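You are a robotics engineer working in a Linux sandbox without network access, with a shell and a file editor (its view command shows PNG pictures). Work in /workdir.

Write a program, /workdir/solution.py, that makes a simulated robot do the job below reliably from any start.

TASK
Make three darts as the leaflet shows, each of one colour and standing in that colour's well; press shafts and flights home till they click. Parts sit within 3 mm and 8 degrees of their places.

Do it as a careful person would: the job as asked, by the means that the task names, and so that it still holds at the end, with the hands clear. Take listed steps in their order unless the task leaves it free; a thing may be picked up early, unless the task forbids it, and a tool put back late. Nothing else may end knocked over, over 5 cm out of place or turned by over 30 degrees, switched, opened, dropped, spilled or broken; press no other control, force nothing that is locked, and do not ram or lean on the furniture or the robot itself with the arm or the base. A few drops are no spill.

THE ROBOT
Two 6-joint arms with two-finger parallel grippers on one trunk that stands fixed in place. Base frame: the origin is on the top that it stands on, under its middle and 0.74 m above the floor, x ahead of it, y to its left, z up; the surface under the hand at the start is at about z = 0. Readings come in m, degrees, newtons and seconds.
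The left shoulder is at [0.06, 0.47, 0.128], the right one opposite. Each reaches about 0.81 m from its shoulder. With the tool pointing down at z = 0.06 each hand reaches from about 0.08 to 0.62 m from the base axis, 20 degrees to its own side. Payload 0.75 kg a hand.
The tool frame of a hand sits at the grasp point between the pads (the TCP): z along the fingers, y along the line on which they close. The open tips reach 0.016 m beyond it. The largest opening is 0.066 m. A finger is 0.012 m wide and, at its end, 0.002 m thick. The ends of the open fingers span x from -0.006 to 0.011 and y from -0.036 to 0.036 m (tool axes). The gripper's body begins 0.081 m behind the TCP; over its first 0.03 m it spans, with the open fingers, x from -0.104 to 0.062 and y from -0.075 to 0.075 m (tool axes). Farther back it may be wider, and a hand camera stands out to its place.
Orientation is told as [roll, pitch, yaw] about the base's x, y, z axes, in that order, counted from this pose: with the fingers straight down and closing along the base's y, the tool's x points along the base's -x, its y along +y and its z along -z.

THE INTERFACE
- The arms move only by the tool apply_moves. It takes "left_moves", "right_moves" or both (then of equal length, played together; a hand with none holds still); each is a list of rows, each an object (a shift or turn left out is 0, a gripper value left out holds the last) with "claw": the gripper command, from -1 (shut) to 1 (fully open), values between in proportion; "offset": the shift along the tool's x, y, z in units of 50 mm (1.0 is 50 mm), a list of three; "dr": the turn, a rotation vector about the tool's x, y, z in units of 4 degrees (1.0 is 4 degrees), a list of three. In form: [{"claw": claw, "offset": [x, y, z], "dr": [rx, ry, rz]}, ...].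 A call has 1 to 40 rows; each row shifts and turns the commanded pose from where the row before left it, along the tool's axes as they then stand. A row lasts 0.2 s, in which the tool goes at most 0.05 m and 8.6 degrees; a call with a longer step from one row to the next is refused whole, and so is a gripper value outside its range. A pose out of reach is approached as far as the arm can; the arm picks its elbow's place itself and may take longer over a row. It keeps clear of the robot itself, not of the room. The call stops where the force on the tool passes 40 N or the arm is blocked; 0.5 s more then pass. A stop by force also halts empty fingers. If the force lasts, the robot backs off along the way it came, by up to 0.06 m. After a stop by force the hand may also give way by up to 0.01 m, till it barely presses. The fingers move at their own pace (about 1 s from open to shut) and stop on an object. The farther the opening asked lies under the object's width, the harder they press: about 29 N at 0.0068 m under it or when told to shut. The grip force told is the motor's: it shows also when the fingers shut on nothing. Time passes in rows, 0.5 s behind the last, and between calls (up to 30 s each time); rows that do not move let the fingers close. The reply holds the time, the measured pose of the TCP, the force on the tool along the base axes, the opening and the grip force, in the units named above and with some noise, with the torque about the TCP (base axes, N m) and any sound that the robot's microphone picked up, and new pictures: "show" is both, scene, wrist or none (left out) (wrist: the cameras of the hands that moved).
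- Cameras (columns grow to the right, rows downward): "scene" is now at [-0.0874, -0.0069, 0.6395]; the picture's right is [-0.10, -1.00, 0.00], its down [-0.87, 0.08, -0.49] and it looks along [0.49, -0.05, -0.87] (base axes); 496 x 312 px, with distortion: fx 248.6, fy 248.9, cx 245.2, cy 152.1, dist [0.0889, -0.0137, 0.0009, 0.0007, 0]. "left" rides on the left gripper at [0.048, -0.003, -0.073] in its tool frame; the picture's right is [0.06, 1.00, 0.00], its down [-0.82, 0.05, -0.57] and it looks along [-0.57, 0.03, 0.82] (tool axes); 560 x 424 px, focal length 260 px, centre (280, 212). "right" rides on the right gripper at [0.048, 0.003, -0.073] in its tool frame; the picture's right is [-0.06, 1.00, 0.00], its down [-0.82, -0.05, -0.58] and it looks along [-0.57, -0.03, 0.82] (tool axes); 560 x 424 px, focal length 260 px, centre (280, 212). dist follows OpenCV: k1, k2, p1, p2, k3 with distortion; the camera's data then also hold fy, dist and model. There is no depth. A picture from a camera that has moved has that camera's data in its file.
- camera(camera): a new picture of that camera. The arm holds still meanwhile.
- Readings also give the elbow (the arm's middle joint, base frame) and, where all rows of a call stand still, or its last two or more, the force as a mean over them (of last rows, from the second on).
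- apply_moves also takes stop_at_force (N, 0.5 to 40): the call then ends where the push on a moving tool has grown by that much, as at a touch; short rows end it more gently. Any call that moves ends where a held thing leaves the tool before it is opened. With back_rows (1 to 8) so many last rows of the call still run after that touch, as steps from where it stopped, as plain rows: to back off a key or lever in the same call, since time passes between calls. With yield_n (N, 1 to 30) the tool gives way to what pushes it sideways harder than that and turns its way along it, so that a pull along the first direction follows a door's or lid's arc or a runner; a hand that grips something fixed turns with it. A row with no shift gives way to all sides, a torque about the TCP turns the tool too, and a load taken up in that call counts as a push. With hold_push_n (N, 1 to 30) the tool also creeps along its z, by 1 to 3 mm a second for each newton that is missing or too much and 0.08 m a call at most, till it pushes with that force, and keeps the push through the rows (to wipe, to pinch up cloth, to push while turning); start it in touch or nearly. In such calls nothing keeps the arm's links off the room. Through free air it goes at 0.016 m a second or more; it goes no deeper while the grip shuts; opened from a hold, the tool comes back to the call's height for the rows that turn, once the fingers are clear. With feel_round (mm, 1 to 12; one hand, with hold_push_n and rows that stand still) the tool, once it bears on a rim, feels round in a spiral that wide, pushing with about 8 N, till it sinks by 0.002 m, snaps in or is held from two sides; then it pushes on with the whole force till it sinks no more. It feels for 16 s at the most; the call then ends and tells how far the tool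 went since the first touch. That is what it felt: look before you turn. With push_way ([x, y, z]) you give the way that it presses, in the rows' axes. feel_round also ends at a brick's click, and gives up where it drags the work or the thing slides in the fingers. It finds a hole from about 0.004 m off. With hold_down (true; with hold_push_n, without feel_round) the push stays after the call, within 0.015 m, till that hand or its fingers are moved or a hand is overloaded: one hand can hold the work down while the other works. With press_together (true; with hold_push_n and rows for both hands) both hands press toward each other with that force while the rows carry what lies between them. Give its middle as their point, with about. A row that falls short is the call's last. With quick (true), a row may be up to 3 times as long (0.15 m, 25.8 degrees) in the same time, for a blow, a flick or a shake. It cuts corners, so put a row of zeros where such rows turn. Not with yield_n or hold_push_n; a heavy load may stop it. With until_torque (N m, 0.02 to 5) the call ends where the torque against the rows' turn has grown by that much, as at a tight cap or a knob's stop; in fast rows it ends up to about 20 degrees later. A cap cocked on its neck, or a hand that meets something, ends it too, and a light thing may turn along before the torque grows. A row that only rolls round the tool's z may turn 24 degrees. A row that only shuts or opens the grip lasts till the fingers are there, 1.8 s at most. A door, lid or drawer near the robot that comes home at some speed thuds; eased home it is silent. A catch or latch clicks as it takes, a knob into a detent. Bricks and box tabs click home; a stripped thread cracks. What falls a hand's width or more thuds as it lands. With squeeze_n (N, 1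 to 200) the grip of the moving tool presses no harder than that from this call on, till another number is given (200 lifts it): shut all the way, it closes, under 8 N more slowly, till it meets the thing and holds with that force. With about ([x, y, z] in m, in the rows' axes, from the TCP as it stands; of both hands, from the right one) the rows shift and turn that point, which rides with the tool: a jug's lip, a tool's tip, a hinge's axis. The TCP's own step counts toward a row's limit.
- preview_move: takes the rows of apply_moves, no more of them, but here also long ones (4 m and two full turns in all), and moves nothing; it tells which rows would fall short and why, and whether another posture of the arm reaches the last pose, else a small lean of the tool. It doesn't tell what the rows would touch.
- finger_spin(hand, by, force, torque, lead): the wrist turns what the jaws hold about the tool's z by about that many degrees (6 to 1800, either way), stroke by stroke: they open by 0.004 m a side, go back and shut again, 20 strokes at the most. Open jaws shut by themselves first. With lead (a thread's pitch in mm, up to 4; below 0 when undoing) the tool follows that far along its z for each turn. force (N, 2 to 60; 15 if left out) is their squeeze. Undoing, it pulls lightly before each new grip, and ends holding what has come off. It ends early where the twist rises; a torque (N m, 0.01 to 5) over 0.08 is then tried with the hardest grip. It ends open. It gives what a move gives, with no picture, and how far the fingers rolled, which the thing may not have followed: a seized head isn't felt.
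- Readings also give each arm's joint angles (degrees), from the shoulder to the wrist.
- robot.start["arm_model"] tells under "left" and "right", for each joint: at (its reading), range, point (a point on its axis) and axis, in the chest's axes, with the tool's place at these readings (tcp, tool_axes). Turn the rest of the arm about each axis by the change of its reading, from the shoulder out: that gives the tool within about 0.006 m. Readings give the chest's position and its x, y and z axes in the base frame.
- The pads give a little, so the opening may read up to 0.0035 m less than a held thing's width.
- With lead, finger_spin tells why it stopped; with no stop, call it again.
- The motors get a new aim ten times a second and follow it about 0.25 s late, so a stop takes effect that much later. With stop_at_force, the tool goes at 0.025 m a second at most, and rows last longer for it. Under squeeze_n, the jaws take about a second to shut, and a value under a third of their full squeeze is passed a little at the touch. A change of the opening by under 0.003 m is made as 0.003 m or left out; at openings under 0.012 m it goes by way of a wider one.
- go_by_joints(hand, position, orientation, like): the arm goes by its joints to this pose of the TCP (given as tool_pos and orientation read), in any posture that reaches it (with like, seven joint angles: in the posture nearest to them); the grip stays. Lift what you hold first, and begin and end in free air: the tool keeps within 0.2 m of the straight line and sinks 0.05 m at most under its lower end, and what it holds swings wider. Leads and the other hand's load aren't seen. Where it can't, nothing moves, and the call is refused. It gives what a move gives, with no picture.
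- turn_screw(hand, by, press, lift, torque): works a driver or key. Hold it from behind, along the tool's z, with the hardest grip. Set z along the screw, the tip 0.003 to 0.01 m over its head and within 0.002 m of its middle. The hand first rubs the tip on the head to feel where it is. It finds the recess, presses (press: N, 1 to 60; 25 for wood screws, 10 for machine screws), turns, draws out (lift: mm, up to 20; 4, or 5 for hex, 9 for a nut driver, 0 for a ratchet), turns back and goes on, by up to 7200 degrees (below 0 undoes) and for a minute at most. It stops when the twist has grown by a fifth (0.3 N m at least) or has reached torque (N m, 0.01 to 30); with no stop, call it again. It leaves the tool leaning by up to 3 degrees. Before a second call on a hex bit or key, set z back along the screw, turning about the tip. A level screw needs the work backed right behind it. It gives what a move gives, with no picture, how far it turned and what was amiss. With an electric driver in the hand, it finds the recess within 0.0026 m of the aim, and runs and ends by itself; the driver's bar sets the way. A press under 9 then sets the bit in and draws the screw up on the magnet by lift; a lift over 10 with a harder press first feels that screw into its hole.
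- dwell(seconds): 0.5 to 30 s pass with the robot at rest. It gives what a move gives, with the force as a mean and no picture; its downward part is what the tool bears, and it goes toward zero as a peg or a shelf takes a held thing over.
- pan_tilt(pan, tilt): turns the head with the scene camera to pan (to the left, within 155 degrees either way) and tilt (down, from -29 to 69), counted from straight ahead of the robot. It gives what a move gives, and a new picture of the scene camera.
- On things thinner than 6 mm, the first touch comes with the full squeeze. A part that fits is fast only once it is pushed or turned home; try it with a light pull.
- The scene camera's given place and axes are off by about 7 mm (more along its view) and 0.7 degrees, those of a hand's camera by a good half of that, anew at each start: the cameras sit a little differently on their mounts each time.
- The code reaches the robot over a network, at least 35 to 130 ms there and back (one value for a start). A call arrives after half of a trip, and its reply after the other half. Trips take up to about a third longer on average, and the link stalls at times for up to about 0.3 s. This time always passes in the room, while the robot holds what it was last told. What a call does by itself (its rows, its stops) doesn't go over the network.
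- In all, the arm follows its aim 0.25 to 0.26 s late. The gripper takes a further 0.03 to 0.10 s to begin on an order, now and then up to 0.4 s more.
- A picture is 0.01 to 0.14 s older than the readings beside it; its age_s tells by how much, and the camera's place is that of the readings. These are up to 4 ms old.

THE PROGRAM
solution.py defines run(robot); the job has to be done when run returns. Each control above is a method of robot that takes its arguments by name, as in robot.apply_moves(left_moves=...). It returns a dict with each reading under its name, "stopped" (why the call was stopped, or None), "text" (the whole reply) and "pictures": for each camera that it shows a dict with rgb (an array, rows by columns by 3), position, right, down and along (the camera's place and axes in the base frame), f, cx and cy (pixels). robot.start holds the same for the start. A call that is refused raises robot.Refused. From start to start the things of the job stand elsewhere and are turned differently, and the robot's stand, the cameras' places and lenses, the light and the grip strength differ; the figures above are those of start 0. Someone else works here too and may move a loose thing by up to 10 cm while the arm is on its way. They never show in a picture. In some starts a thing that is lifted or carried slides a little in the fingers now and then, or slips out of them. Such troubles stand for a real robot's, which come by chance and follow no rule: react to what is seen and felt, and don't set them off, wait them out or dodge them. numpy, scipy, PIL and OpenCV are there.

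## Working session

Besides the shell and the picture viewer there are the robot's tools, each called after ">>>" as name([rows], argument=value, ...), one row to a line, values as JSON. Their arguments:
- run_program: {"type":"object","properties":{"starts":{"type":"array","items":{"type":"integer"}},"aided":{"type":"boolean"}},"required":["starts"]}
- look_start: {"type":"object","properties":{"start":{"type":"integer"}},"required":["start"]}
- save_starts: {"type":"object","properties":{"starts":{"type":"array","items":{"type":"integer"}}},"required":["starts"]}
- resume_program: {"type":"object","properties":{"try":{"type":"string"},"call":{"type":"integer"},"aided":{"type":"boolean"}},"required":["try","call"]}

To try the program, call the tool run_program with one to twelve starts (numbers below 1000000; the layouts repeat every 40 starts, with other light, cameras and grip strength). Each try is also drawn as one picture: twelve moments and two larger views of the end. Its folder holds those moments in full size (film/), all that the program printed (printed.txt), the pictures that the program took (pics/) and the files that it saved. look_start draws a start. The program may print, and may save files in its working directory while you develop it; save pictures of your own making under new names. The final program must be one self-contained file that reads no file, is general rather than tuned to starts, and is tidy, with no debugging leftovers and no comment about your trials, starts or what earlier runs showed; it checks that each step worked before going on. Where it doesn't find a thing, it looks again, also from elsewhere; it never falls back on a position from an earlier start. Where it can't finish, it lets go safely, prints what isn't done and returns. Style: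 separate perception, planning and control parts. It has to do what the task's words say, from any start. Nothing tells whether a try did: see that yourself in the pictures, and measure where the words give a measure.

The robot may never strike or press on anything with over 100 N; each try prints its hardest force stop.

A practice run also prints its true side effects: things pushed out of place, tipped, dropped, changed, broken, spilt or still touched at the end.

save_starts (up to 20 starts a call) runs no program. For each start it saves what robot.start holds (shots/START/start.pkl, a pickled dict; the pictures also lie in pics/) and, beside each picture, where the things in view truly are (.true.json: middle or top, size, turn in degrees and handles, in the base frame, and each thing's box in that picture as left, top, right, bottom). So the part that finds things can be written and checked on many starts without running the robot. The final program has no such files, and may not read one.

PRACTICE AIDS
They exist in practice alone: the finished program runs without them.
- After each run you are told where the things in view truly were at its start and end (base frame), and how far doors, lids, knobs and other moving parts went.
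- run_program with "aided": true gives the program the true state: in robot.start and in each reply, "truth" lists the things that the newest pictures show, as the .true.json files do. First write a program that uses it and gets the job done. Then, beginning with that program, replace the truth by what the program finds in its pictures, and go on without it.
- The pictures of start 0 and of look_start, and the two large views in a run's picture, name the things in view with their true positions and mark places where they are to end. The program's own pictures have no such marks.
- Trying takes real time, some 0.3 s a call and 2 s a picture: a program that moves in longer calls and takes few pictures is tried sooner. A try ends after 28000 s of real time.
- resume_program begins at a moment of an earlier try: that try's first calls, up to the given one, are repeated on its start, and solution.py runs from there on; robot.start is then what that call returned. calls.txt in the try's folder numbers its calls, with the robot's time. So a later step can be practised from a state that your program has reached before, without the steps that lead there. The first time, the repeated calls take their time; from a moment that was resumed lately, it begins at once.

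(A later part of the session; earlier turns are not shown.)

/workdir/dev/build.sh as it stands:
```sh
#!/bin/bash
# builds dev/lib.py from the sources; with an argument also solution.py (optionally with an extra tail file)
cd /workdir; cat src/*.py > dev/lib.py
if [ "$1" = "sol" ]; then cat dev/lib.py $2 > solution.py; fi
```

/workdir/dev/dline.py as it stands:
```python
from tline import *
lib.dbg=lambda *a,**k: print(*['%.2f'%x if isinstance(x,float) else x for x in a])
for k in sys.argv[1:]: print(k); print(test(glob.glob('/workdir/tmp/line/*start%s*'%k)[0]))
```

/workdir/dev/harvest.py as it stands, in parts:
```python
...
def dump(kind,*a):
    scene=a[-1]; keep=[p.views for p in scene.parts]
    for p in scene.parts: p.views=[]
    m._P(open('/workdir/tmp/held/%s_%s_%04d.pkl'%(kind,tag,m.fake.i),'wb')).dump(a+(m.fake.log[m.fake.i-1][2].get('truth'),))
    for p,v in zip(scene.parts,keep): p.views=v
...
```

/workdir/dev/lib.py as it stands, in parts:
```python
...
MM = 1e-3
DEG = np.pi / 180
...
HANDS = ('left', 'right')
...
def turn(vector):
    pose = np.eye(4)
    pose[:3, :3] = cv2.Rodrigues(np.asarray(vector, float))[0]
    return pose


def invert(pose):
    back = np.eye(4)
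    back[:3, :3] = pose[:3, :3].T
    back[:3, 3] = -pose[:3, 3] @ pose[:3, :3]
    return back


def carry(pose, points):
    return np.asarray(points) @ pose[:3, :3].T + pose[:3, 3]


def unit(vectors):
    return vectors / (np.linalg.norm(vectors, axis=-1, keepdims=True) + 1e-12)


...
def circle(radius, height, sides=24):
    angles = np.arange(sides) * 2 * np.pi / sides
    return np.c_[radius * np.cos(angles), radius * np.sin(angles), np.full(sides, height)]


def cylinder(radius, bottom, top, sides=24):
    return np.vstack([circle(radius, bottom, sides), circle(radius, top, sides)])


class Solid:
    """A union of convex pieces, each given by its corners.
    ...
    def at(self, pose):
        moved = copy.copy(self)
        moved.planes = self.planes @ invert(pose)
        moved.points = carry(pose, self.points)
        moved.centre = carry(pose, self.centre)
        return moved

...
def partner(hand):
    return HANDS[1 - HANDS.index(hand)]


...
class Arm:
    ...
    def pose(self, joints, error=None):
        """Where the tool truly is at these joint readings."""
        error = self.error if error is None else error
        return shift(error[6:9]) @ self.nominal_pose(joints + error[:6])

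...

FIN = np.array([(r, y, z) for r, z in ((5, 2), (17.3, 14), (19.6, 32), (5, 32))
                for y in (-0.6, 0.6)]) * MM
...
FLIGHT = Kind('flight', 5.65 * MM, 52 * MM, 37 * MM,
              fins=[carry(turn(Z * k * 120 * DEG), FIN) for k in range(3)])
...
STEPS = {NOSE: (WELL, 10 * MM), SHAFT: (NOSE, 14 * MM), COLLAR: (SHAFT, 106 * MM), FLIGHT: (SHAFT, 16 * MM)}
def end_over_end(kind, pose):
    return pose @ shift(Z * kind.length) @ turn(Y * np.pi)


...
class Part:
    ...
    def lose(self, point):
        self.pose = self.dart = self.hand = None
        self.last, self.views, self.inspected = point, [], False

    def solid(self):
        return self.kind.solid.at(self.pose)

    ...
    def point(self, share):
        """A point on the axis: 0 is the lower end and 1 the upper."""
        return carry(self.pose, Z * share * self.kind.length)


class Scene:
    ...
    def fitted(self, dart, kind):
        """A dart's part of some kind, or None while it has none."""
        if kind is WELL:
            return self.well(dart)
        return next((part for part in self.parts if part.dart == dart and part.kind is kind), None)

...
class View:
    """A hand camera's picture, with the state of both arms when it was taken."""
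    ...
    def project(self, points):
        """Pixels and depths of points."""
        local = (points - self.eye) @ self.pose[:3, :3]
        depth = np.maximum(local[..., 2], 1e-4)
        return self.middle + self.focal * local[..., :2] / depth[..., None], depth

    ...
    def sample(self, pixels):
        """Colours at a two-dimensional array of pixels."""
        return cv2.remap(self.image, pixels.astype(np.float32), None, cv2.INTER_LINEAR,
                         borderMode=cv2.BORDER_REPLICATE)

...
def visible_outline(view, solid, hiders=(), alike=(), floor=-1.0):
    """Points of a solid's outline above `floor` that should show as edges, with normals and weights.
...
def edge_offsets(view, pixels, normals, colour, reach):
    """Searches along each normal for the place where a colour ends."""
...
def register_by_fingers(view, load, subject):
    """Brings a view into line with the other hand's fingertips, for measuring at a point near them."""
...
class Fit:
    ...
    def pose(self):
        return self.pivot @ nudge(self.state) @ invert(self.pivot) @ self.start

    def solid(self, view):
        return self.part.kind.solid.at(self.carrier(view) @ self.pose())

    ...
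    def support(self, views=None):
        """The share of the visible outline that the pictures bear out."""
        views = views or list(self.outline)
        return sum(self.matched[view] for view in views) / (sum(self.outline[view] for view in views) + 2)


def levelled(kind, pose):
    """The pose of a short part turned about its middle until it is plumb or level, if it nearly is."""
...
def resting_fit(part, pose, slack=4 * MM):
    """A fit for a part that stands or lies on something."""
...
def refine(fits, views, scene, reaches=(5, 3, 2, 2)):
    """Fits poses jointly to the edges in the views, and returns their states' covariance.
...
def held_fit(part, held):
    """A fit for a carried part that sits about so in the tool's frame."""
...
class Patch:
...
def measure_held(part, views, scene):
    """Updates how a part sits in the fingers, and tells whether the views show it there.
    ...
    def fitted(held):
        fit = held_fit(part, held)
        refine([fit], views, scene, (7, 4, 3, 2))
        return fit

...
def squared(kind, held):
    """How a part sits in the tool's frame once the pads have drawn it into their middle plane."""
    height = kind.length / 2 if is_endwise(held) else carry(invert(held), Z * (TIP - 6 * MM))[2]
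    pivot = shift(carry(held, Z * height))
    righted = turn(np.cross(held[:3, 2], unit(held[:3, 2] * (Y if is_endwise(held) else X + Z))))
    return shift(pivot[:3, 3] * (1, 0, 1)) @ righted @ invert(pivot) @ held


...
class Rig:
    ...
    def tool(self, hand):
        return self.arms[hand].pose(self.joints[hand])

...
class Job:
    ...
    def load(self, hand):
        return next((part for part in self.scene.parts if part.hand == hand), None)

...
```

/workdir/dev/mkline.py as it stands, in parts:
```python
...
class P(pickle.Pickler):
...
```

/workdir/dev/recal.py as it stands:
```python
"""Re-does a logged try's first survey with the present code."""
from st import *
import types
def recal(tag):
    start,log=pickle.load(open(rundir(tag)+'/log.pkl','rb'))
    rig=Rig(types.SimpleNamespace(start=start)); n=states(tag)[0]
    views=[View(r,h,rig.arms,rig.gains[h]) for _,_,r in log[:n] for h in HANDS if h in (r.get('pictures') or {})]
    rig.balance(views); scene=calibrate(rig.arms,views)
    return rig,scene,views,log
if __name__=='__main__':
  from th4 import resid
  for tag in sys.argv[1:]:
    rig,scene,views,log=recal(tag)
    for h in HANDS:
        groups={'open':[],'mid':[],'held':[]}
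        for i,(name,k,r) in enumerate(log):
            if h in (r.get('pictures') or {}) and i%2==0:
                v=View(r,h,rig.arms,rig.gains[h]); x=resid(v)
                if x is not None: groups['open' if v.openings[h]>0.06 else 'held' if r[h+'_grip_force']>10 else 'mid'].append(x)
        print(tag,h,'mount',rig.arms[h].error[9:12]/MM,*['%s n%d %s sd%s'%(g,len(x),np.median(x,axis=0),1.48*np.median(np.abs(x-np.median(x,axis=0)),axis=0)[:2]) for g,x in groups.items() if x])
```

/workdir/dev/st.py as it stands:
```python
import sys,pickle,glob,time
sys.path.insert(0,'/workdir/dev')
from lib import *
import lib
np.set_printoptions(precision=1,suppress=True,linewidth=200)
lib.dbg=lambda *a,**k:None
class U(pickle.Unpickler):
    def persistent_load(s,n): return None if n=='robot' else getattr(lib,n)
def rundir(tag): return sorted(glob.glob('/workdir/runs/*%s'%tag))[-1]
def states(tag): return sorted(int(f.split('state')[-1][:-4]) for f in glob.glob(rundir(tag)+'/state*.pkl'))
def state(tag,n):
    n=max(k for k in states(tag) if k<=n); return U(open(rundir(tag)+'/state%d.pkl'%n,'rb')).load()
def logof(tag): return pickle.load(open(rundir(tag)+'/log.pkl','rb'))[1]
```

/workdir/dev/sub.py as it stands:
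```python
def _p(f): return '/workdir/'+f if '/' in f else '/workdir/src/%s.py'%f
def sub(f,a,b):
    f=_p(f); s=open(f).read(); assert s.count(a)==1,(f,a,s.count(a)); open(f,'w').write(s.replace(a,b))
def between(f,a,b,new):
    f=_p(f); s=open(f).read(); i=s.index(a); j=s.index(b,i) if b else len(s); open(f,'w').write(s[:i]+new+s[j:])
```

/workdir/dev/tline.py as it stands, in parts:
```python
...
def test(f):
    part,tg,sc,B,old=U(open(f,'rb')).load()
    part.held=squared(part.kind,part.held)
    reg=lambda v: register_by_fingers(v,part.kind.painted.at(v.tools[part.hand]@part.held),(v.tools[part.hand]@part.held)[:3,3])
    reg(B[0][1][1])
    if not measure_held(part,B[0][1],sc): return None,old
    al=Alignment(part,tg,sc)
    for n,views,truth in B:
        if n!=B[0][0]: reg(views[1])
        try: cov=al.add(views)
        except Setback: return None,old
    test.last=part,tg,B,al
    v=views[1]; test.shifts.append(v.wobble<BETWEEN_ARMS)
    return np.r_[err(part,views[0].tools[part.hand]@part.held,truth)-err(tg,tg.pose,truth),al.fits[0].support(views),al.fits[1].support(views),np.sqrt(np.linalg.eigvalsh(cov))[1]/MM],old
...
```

```bash
cd /workdir && d=$(ls -d runs/*032_start14); awk '$1+0>=441 && $1+0<=478' $d/trace.txt | grep -E "line up|settle|travel|TOUCH" | cut -c1-200; dev/py - <<'E'
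from st import *
import cv2
log=logof('032_start14')
for n in (447,450):
    r=log[n-1][2]; print(n,[ (t['name'],t['centre'],t['tilt']) for t in r['truth'] if 'green' in t['name']], r['right_contact_force'], r['left_joint angles'],r['pictures']['left']['age_s'])
cv2.imwrite('/workdir/tmp/a.png',np.hstack([log[n-1][2]['pictures'][h]['rgb'][...,::-1] for n,h in ((447,'left'),(450,'left'),(450,'right'))]))
E
```

```text
 441 625.4   line up [-0.2 -1.6 33.4] lean 1.4 sd [0.2 3.7] | err [-7.7 -1.8  0.8] t2 | err [-3.6 -0.6 -0.5] t0 REL [-4.1 -1.2  1.4]
 442 628.4    settle [2.9 2.6 1.4]
 443 630.1    settle [ 0.8  0.4 -1.1]
 444 631.9    settle [0.3 0.5 1.4]
 445 633.7    settle [ 0.6  0.6 -0. ]
 446 635.5    settle [-0.5  0.1  1.6]
 447 636.2   line up [-1.  -0.2  5.2] lean 0.8 sd [0.1 3.3] | err [-6.9 -2.   0.9] t1 | err [-3.5 -0.5 -0.3] t0 REL [-3.4 -1.5  1.2]
 448 636.2   travel left 2 [-39.6  45.6  58.3 -78.8  88.3   9.4] 22.00
 454 643.7   travel right 1 [ 56.4  -8.1 104.5  11.   50.9 151.8] 22.00
 456 644.6   travel left 2 [-71.3  11.4  98.7 -37.5  32.5 -26.4] 22.00
 458 649.0   line up [ 0.   0.2 28.8] lean 0.9 sd [0.2 3.8] | err [-7.2 -1.9  1.4] t2 | err [-2.9 -0.5 -0.3] t0 REL [-4.3 -1.4  1.8]
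 459 651.8    settle [-1.7  1.9  1.7]
 460 653.6    settle [1.3 1.  0.4]
 461 655.4    settle [ 0.5 -0.7 -1.7]
 462 657.2    settle [-1.6  0.6  2.3]
 463 658.9    settle [ 0.4  0.5 -0.2]
 464 659.7   line up [ 0.8 -0.3  3.1] lean 0.5 sd [0.1 3.3] | err [-7.2 -1.5  1.7] t3 | err [-3.  -0.1 -0.4] t0 REL [-4.2 -1.4  2.1]
 465 659.7   travel left 3 [-39.5  45.9  58.1 -78.7  88.4   9.5] 22.00
 471 667.5   travel left 1 [-22. -10.  94.   0.  92.   0.] 22.00
 473 672.0   travel right 3 [ 71.5  47.2  49.4  13.4 110.   24.8] 22.00
 476 681.6    settle [ 0.2 -0.6 -0.8]
447 [('green dart nose', [0.271, -0.099, 0.036], 0), ('green dart shaft', [0.271, -0.099, 0.096], 0), ('green dart flight', [0.274, -0.098, 0.186], 1)] [0.4, 1.0, 3.6] [71.8, 11.0, 0.0, 99.3, 37.5, 32.4, 27.6] 0.036
450 [('green dart nose', [0.271, -0.099, 0.036], 0), ('green dart shaft', [0.271, -0.099, 0.096], 0), ('green dart flight', [0.274, -0.098, 0.185], 1)] [0.2, 0.0, 2.3] [39.2, 45.2, 0.0, 58.5, 78.1, 88.7, -9.7] 0.046
```

View /workdir/tmp/a.png

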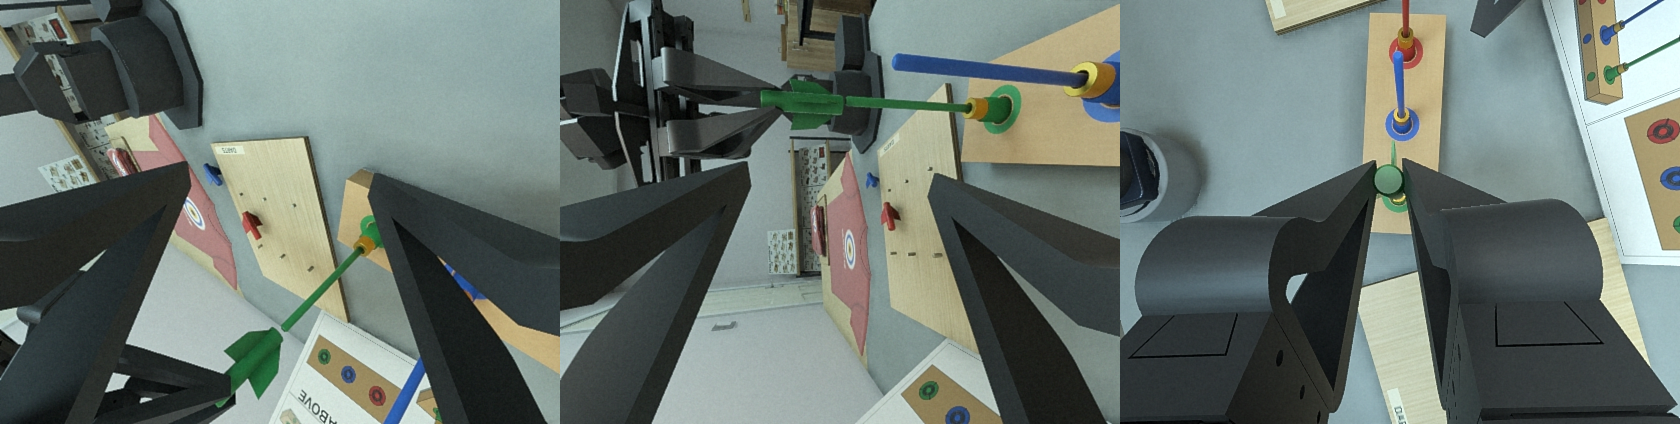

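```bash
cd /workdir && cat > dev/mkfail.py <<'E'
"""Stores the logged line-ups that failed."""
from mkline import *
os.makedirs('/workdir/tmp/line',exist_ok=True)
for tag in os.environ['TAGS'].split():
    L=open(rundir(tag)+'/trace.txt').read().split('\n')
    if not any('is not seen' in l and 'SETBACK' in l for l in L): continue
    rig,scene,_,log=recal(tag); calls=[]
    for l in L:
        w=l.split()
        if len(w)<3 or not w[0].isdigit(): continue
        if ' by ' in l or 'DETOUR' in l: reach=[]
        if ' reach ' in l: reach.append(int(w[0]))
        if ' grip ' in l: picked=reach
        if 'held first' in l: calls=[int(w[0])]
        if 'support' in l and int(w[0]) not in calls: calls.append(int(w[0]))
        if 'SETBACK' in l and 'is not seen' in l:
            dart,kind=w[3],getattr(lib,w[4].upper()); sc=state(tag,picked[0])[0].scene
            r=log[calls[0]-1][2]; hand=min(HANDS,key=lambda h:r[h+'_opening'])
            T=scene.stand@invert(sc.stand); sc.stand=scene.stand
            V=[View(log[n-1][2],hand,rig.arms,rig.gains[hand]) for n in picked]; tool=V[-1].tools[hand]
            for p in sc.parts:
                p.views=[]
                if p.dart: p.pose=T@p.pose
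            part=min((p for p in sc.parts if p.kind is kind and p.pose is not None and not p.dart),key=lambda p:np.linalg.norm(p.point(0.7)-tool[:3,3]))
            fit=resting_fit(part,part.pose); refine([fit],V[:1],sc); refine([fit],V,sc)
            h=invert(tool)@levelled(kind,fit.pose())
            B=[(n,[View(log[n-1][2],q,rig.arms,rig.gains[q]) for q in (hand,partner(hand))],log[n-1][2].get('truth')) for n in calls]
            if (B[0][1][0].tools[hand]@h)[2,2]<0: h=end_over_end(kind,h)
            part.lose(part.point(0.5)); part.hand,part.held=hand,squared(kind,h)
            print(tag,calls,kind.name,'%.2f'%fit.support(),l[10:])
            P(open('/workdir/tmp/line/%s_%04d_F%s.pkl'%(tag,calls[-1],kind.name),'wb')).dump((part,sc.fitted(dart,STEPS[kind][0]),sc,B,np.zeros(3)))
E
TAGS="032_start12 032_start14 032_start17 031_start3 031_start9 031_start10 031_start12 031_start13 031_start11" dev/py dev/mkfail.py; dev/py dev/dline.py $(ls tmp/line | grep _F | sed 's/.*start//; s/.pkl//') | cut -c1-150
```

```text
032_start12 [927, 933, 936, 941] flight 0.63 9 SETBACK blue flight the blue flight is not seen where it should be
032_start12 [949, 953, 956] flight 0.63 3 SETBACK blue flight the blue flight is not seen where it should be
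032_start14 [347] collar 0.80  SETBACK blue collar the brass collar is not seen in the fingers
032_start14 [441, 447, 450] flight 0.77  SETBACK green flight the green shaft is not seen where it should be
032_start14 [458, 464, 467] flight 0.77  SETBACK green flight the green shaft is not seen where it should be
031_start3 [549, 552, 555] flight 0.83  SETBACK blue flight the blue flight is not seen where it should be
031_start3 [563, 568, 571, 577] flight 0.83  SETBACK blue flight the blue flight is not seen where it should be
3_0555_Fflight
    register dark [-0.7  0.7] 22.39 0.93
    held first 0.55 0.58
    held best 0.74 0.49 10
    support blue flight 0.77 [24, 75] [-0.  -0.  -0.1] [ 0. -0.  0.]
    support blue shaft 0.96 [72] [ 0.6  0.5 -0.3] [ 0.1 -0.  -0. ]
    register dark [-0.4  0.9] 32.57 0.91
    support blue flight 0.68 [25, 76, 20, 70] [-0.2 -0.1 -0.5] [-0.7  0.4 -0.9]
    support blue shaft 0.96 [72, 71] [ 0.7  0.6 -0.6] [ 0.2 -0.1 -0. ]
    register dark [-0.3  0.7] 21.41 0.58
    support blue flight 0.36 [26, 76, 21, 69, 21, 65] [-0.2 -0.1 -0.6] [-0.9  0.5 -1.1]
    support blue shaft 0.94 [72, 72, 77] [-0.4  1.5 -0.2] [ 0.1 -0.2 -0. ]
(array([-1.6, -4.4,  0. ,  0.4,  0.9,  0.2]), array([0., 0., 0.]))
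3_0577_Fflight
    register dark [-0.5  0.5] 19.28 0.92
    held first 0.61 0.59
    held best 0.74 0.54 10
    support blue flight 0.74 [18, 73] [ 0.1 -0.  -0. ] [-0.2 -0.1 -0. ]
    support blue shaft 0.97 [73] [ 0.9  0.6 -0.2] [ 0.  -0.2 -0. ]
    register dark [-1.1  1.2] 32.85 0.91
    support blue flight 0.67 [23, 73, 20, 69] [-0.1 -0.2 -0.4] [-1.2  0.4 -0.8]
    support blue shaft 0.96 [73, 72] [ 1.   0.8 -0.5] [-0.3 -0.6 -0. ]
    register dark [-4.7  2.9] 18.50 0.59
    support blue flight 0.16 [21, 73, 19, 69, 18, 67] [-0.  -0.  -0.6] [-0.3  0.  -0.6]
(None, array([0., 0., 0.]))
12_0941_Fflight
    register dark [-1.1 -0.4] 12.30 0.77
    held first 0.56 0.66
    held best 0.70 0.60 10
    register blue [1.3 0.3] 53.42 0.81
    support blue flight 0.68 [22, 64] [ 0.1 -0.   0.5] [-0.3  0.1 -0.3]
    support blue shaft 0.97 [74] [-0.2 -0.5 -0.2] [ 0.5  0.2 -0. ]
    register dark [0.4 0.2] 27.45 0.72
    support blue flight 0.67 [26, 65, 23, 65] [ 0.3 -0.1  0.5] [-0.1 -0.   0.7]
    support blue shaft 0.97 [74, 73] [-0.4 -0.7 -0. ] [ 0.3  0.1 -0. ]
    register dark [ 0.4 -0.9] 16.24 0.45
    support blue flight 0.38 [23, 65, 20, 66, 20, 56] [ 0.3 -0.   0.3] [ 0.  -0.1  0.2]
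    support blue shaft 0.98 [75, 74, 80] [-0.9  0.1  0.1] [ 0.2  0.1 -0. ]
    register dark [ 0.  -0.5] 18.08 0.50
    support blue flight 0.30 [23, 65, 20, 66, 20, 56, 21, 65] [ 0.3 -0.   0.4] [ 0.1 -0.1  0.1]
(None, array([0., 0., 0.]))
12_0956_Fflight
    register dark [0.4 0.4] 28.12 0.90
    held first 0.58 0.59
    held best 0.71 0.50 10
    support blue flight 0.71 [25, 64] [ 0.1 -0.1  0.1] [-0.7  0.4 -0.3]
    support blue shaft 0.97 [70] [-0.6 -1.  -0.1] [ 1.3  0.7 -0. ]
    register dark [0.5 0.4] 29.22 0.82
    support blue flight 0.68 [24, 64, 22, 56] [-0.  -0.1 -0.7] [-0.9  0.8 -0.5]
    support blue shaft 0.97 [70, 67] [-0.3 -0.7 -0.2] [ 0.1  0.  -0. ]
    register dark [ 0.1 -0.6] 15.83 0.44
    register blue [ 0.2 -0.5] 21.27 0.35
    support blue flight 0.39 [23, 64, 21, 57, 21, 58] [-0.1 -0.  -0.8] [-0.9  0.8 -0.9]
    support blue shaft 0.96 [70, 68, 79] [-0.6 -0.3 -0.1] [ 0.2  0.  -0. ]
(array([-2.8, -2.9,  1.4,  0.4,  1. ,  0.2]), array([0., 0., 0.]))
14_0347_Fcollar
    register dark [-1.6  1.8] 19.11 0.48
    held first 0.45 0.31
    held best 0.45 0.31 10
    support brass collar 0.45 [54, 14] [-0.2 -0.1  0.3] [-0.1  0.1 -0. ]
    support blue shaft 0.97 [88] [-1.6  0.4  0.1] [-1.6  1.1 -0. ]
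(array([-0.7, -1.1, -1.1,  0.4,  1. ,  3.1]), array([0., 0., 0.]))
14_0450_Fflight
    register dark [-0.9  1.3] 15.92 0.85
    held first 0.61 0.47
    held best 0.69 0.45 10
    register green [ 1.1 -0.7] 38.33 0.72
    support green flight 0.70 [27, 53] [-0.1 -0.1  0.2] [-0.4  0.5 -0.4]
    support green shaft 0.97 [77] [-0.1 -0.3  0.1] [-0.3 -0.5  0. ]
    register dark [-0.7  1.3] 29.70 0.92
    support green flight 0.65 [26, 57, 26, 75] [-0.1 -0.1 -0.8] [-0.7  0.3 -0.4]
    support green shaft 0.97 [75, 76] [-0.2 -0.3 -0.1] [-1.2 -1.7  0. ]
    register dark [-0.5  0.7] 28.51 0.68
    support green flight 0.64 [25, 56, 25, 75, 25, 68] [-0.1  0.2 -0.6] [ 0.4 -1.3  2.8]
    support green shaft 0.94 [76, 77, 84] [-3.   0.7 -0.4] [-0.  0.  0.]
(array([-1.2, -3.4,  0.1,  0.6,  0.9,  0.2]), array([0., 0., 0.]))
14_0467_Fflight
    register dark [-1.   1.1] 17.12 0.84
    held first 0.65 0.51
    held best 0.77 0.40 10
    register green [ 0.8 -0.5] 37.91 0.62
    support green flight 0.72 [15, 59] [-0.   0.1  0.8] [-0.6  1.2 -0.6]
    support green shaft 0.97 [78] [ 0.1 -0.3 -0.2] [-0.2 -0.5 -0. ]
    register dark [-0.7  1.4] 33.73 0.90
    support green flight 0.77 [14, 62, 13, 73] [-0.3  0.  -0.4] [-0.9  1.2 -0.7]
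    support green shaft 0.95 [77, 74] [ 0.3 -0.1 -0.7] [-1.2 -1.8 -0. ]
    register dark [-0.1  0.4] 28.16 0.66
    support green flight 0.36 [16, 62, 15, 73, 15, 69] [-0.1  0.   0. ] [-1.   1.2 -0.9]
    support green shaft 0.95 [78, 75, 85] [-1.6  1.  -0.8] [-0.1 -0.3 -0. ]
(array([-1.9, -4. ,  0.8,  0.4,  1. ,  0.2]), array([0., 0., 0.]))
```

```bash
cd /workdir && cat > dev/vline.py <<'E'
from tline import *
import cv2
def crop(v,part,tg,mm=42):
    tool=v.tools[part.hand]; pose=tool@part.held; mid=carry(pose,Z*min(part.kind.length/2,0.025))
    c=v.project(mid)[0]; R=mm*MM*v.focal/np.linalg.norm(mid-v.eye); S=320/(2*R)
    M=np.array([[S,0,(R-c[0])*S],[0,S,(R-c[1])*S]])
    t=cv2.warpAffine((255*(v.image[...,::-1]/255)**0.7).astype(np.uint8),M,(320,320),flags=cv2.INTER_CUBIC)
    for so,col in [(part.kind.solid.at(pose),(255,255,255)),(tg.solid(),(0,255,255))]+[(s,(0,0,255)) for s in v.hands[2:4]]:
        for q in v.project(visible_outline(v,so)[0])[0]:
            x,y=(M@np.r_[q,1]).round().astype(int); cv2.circle(t,(int(x),int(y)),1,col,-1)
    return t
if __name__=='__main__':
  T=[]
  for k in sys.argv[1:]:
    test(glob.glob('/workdir/tmp/line/*start%s*'%k)[0]); part,tg,B=test.last
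    T.append(np.vstack([crop(v,part,tg,42 if part.kind is FLIGHT else 18) for v in (B[0][1][0],B[0][1][1],B[-1][1][1])]))
  cv2.imwrite('/workdir/tmp/a.png',np.hstack(T))
E
cat > tmp/e.py <<'E'
from sub import *
sub('dev/tline.py',"    test.last=part,tg,B,al\n","")
sub('dev/tline.py',"    part.held=squared(","    test.last=part,tg,B\n    part.held=squared(")
E
dev/py tmp/e.py; dev/py dev/vline.py 3_0555_F 3_0577_F 12_0941_F 14_0467_F 14_0347_F
```

```text
(no output)
```

View /workdir/tmp/a.png

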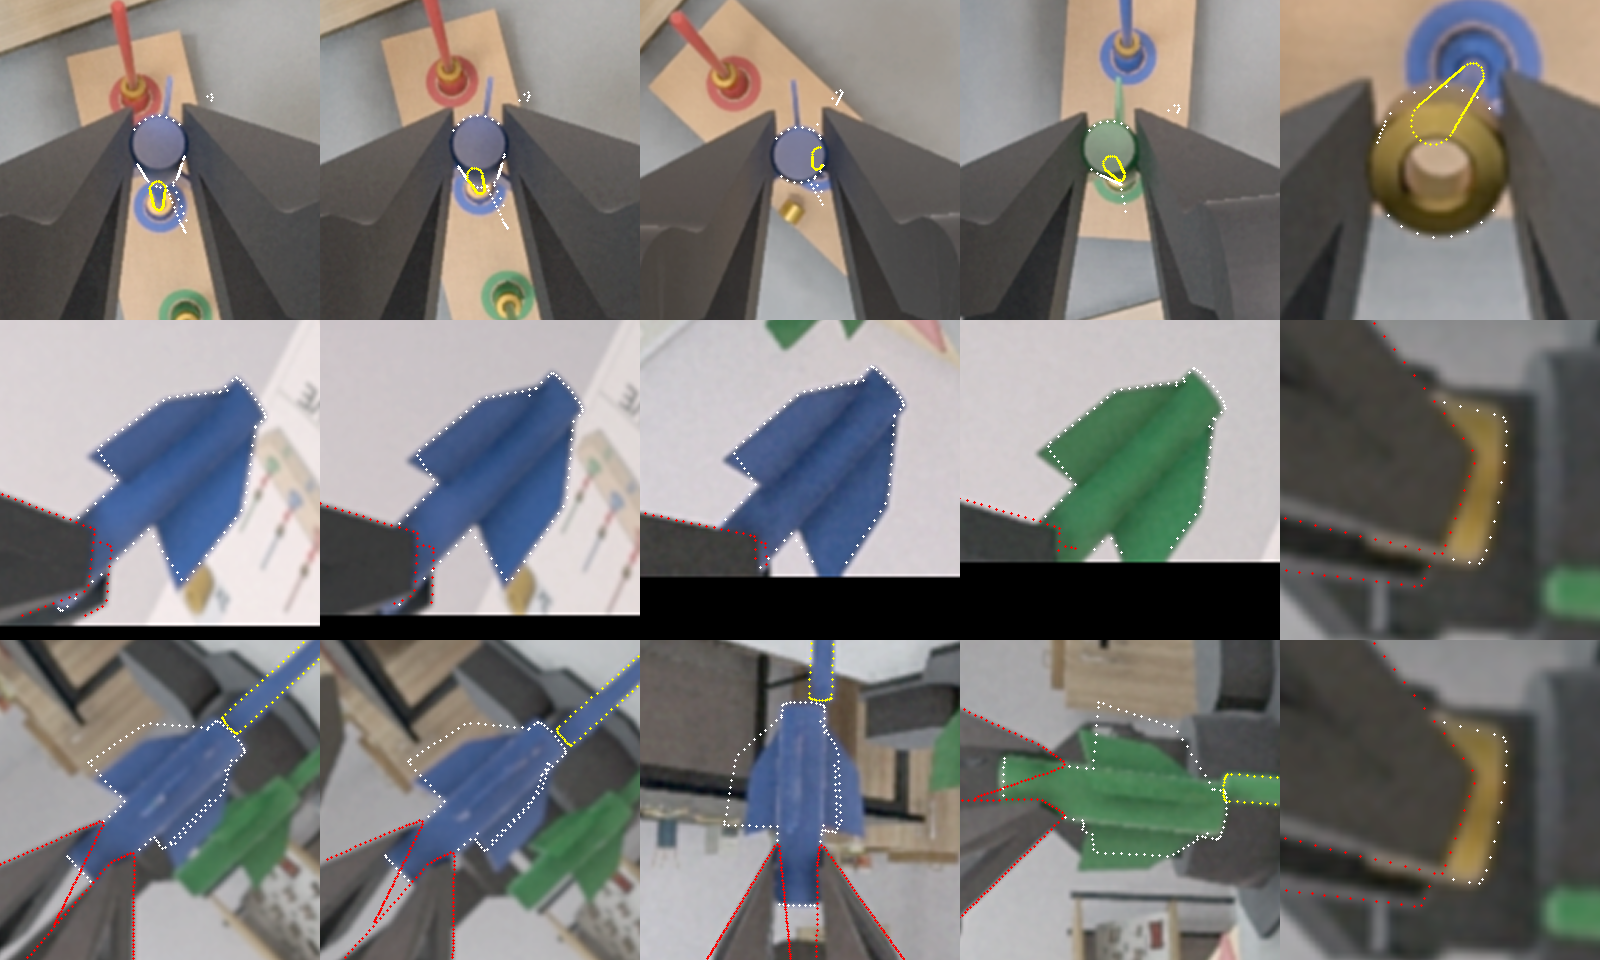

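```bash
cd /workdir && cat > dev/fitfin.py <<'E'
from tline import *
import cv2
np.set_printoptions(precision=2)
D=[]
for f in sorted(glob.glob('/workdir/tmp/line/*flight.pkl')):
    part,tg,sc,B,old=U(open(f,'rb')).load()
    V=[B[0][1][0],B[0][1][1],B[-1][1][1]]
    if np.linalg.norm(V[1].eye-V[2].eye)<0.05: continue
    if not D: print([t for t in B[0][2] if 'flight' in t['name']][:2])
    for v in V[1:]: register_by_fingers(v,part.kind.painted.at(v.tools[part.hand]@part.held),(v.tools[part.hand]@part.held)[:3,3])
    part.held=squared(FLIGHT,part.held); measure_held(part,V[:2],sc)
    F=[held_fit(part,part.held@turn(Z*s*DEG)) for s in range(0,120,15)]
    for x in F: refine([x],V,sc)
    best=max(F,key=lambda x:x.support()); part.held=best.pose(); D.append((part,V,sc)); print(f[-22:],np.array([x.support() for x in F]))
    if len(D)==10: break
T=[]
for part,V,sc in D[:5]:
    col=[]
    for v in V[1:]:
        # resample the picture in the plane of the fin that faces the camera best
        pose=v.tools[part.hand]@part.held
        P=max((pose@turn(Z*k*120*DEG) for k in range(3)),key=lambda P:abs(unit(v.eye-P[:3,3])@P[:3,1]))
        r,z=np.meshgrid(np.arange(-8,30,0.125),np.arange(-4,44,0.125)); px=v.project(carry(P,np.stack([r,0*r,z],-1).reshape(-1,3)*MM))[0].reshape(*r.shape,2)
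        t=np.ascontiguousarray(v.sample(px)[...,::-1])
        cv2.polylines(t,[np.round((FIN[::2,[0,2]]/MM+(8,4))*8).astype(np.int32)],True,(255,255,255),1); col.append(t)
    T.append(np.vstack(col))
cv2.imwrite('/workdir/tmp/a.png',np.hstack(T))
E
dev/py dev/fitfin.py
```

```text
[{'name': 'red dart flight', 'centre': [0.183, -0.34, 0.012], 'size': [0.034, 0.029, 0.052], 'yaw': 35.0, 'tilt': 90, 'foot_top_z': [-0.01, 0.034]}, {'name': 'blue dart flight', 'centre': [0.293, -0.001, 0.212], 'size': [0.034, 0.029, 0.052], 'yaw': 153.0, 'tilt': 3, 'foot_top_z': [0.185, 0.238]}]
tart3_0555_Fflight.pkl [0.57 0.64 0.64 0.64 0.59 0.56 0.57 0.59]
tart3_0577_Fflight.pkl [0.58 0.65 0.68 0.58 0.57 0.44 0.53 0.56]
tart11_0476_flight.pkl [0.74 0.73 0.64 0.58 0.57 0.57 0.49 0.72]
tart11_0516_flight.pkl [0.64 0.63 0.59 0.67 0.67 0.68 0.67 0.63]
art12_0941_Fflight.pkl [0.51 0.65 0.65 0.64 0.56 0.52 0.49 0.51]
art12_0956_Fflight.pkl [0.51 0.49 0.65 0.65 0.6  0.51 0.53 0.57]
tart12_1148_flight.pkl [0.54 0.75 0.75 0.75 0.54 0.48 0.56 0.56]
tart12_1178_flight.pkl [0.55 0.71 0.73 0.71 0.61 0.48 0.58 0.56]
tart12_1207_flight.pkl [0.63 0.65 0.68 0.61 0.63 0.63 0.63 0.63]
art14_0450_Fflight.pkl [0.67 0.66 0.44 0.4  0.51 0.5  0.6  0.61]
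```

View /workdir/tmp/a.png

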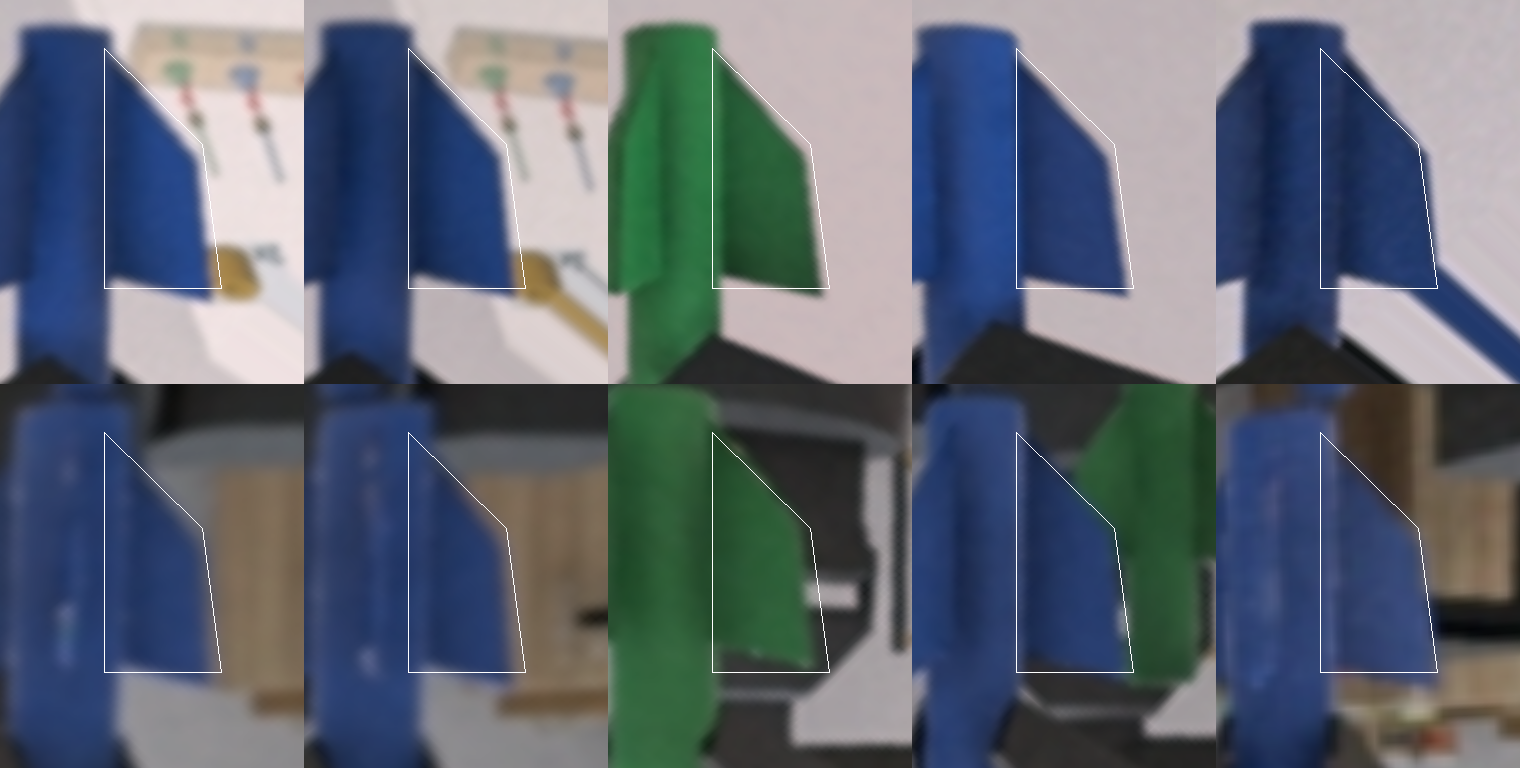

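```bash
cd /workdir && cat > tmp/e.py <<'E'
from sub import *
sub('30_things','((5, 2), (17.3, 14), (19.6, 32), (5, 32))','((5, 2.6), (16.9, 15.6), (19.2, 33.2), (5, 30.4))')
between('dev/fitfin.py','T=[]\n',None,'''
def setfin(p):
    F=np.array([(r,y,z) for r,z in ((5,p[0]),(p[1],p[2]),(p[3],p[4]),(5,p[5])) for y in (-p[6],p[6])])*MM
    FLIGHT.solid=FLIGHT.painted=Solid(cylinder(p[7]*MM,0,52*MM),*[carry(turn(Z*k*120*DEG),F) for k in range(3)],spacing=2*MM)
p=np.array([2.6,16.9,15.6,19.2,33.2,30.4,0.6,5.65])
for it in range(4):
    setfin(p); R={k:[] for k in ('lead','outer','rear','body','end')}; S=[]
    for part,V,sc in D:
        x=held_fit(part,part.held); x.spread[3]=2*DEG; refine([x],V,sc); part.held=x.pose(); S.append(np.r_[x.support(),part.held[1,2]/DEG,part.held[1,3]/MM])
        for v in V[1:]:
            pose=v.tools[part.hand]@part.held; pts,n,w=visible_outline(v,FLIGHT.solid.at(pose)); px,d=v.project(pts)
            o,f=edge_offsets(v,px,n,part.colour,2); L=carry(invert(pose),pts)/MM; r=np.hypot(*L[:,:2].T); o=o*d/v.focal/MM
            for k,m in dict(lead=(r>8)&(L[:,2]<13),outer=(r>16.5)&(L[:,2]>17)&(L[:,2]<30),rear=(r>7)&(r<17)&(L[:,2]>30),body=(r<6)&(L[:,2]>1),end=L[:,2]<0.1).items():
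                if (m&f).sum()>2: R[k].append(np.median(o[m&f]))
    m={k:np.median(x) for k,x in R.items()}; print(p,{k:round(float(x),2) for k,x in m.items()},np.mean(S,0)[0])
    p[0]-=m['lead']; p[2]-=m['lead']-m['outer']; p[1]+=m['outer']; p[3]+=m['outer']; p[4]+=m['rear']; p[5]+=m['rear']; p[7]+=m['body']
print(np.array(S))
''')
E
dev/py tmp/e.py; dev/build.sh; dev/py dev/fitfin.py | tail -26
```

```text
[{'name': 'red dart flight', 'centre': [0.183, -0.34, 0.012], 'size': [0.034, 0.029, 0.052], 'yaw': 35.0, 'tilt': 90, 'foot_top_z': [-0.01, 0.034]}, {'name': 'blue dart flight', 'centre': [0.293, -0.001, 0.212], 'size': [0.034, 0.029, 0.052], 'yaw': 153.0, 'tilt': 3, 'foot_top_z': [0.185, 0.238]}]
tart3_0555_Fflight.pkl [0.59 0.77 0.77 0.77 0.75 0.48 0.59 0.62]
tart3_0577_Fflight.pkl [0.59 0.76 0.75 0.77 0.68 0.65 0.59 0.57]
tart11_0476_flight.pkl [0.83 0.84 0.83 0.57 0.55 0.56 0.49 0.82]
tart11_0516_flight.pkl [0.82 0.83 0.63 0.63 0.63 0.77 0.79 0.8 ]
art12_0941_Fflight.pkl [0.76 0.75 0.66 0.46 0.53 0.51 0.48 0.76]
art12_0956_Fflight.pkl [0.81 0.78 0.64 0.51 0.53 0.53 0.53 0.78]
tart12_1148_flight.pkl [0.88 0.87 0.73 0.52 0.58 0.58 0.57 0.87]
tart12_1178_flight.pkl [0.56 0.81 0.81 0.82 0.75 0.55 0.59 0.58]
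tart12_1207_flight.pkl [0.65 0.79 0.78 0.79 0.7  0.62 0.64 0.64]
art14_0450_Fflight.pkl [0.86 0.87 0.53 0.47 0.5  0.48 0.55 0.87]
[ 2.6  16.9  15.6  19.2  33.2  30.4   0.6   5.65] {'lead': 0.38, 'outer': -0.17, 'rear': 0.08, 'body': 0.17, 'end': 0.29} 0.8095311306586785
[ 2.22 16.73 15.04 19.03 33.28 30.48  0.6   5.82] {'lead': 0.12, 'outer': -0.04, 'rear': -0.06, 'body': -0.0, 'end': 0.27} 0.8276231784883772
[ 2.1  16.68 14.88 18.98 33.22 30.42  0.6   5.82] {'lead': 0.07, 'outer': -0.04, 'rear': -0.08, 'body': 0.02, 'end': 0.31} 0.8281498558512211
[ 2.03 16.65 14.77 18.95 33.14 30.34  0.6   5.84] {'lead': 0.06, 'outer': -0.02, 'rear': -0.09, 'body': -0.02, 'end': 0.39} 0.8305443886374171
[[ 0.81 -0.06  0.  ]
 [ 0.8   0.45 -0.36]
 [ 0.88 -0.33  0.23]
 [ 0.85 -0.42  0.09]
 [ 0.76 -0.04 -0.12]
 [ 0.81  0.34 -0.34]
 [ 0.88  0.32 -0.37]
 [ 0.83 -0.04 -0.17]
 [ 0.81 -0.13  0.09]
 [ 0.88  0.17 -0.28]]
```

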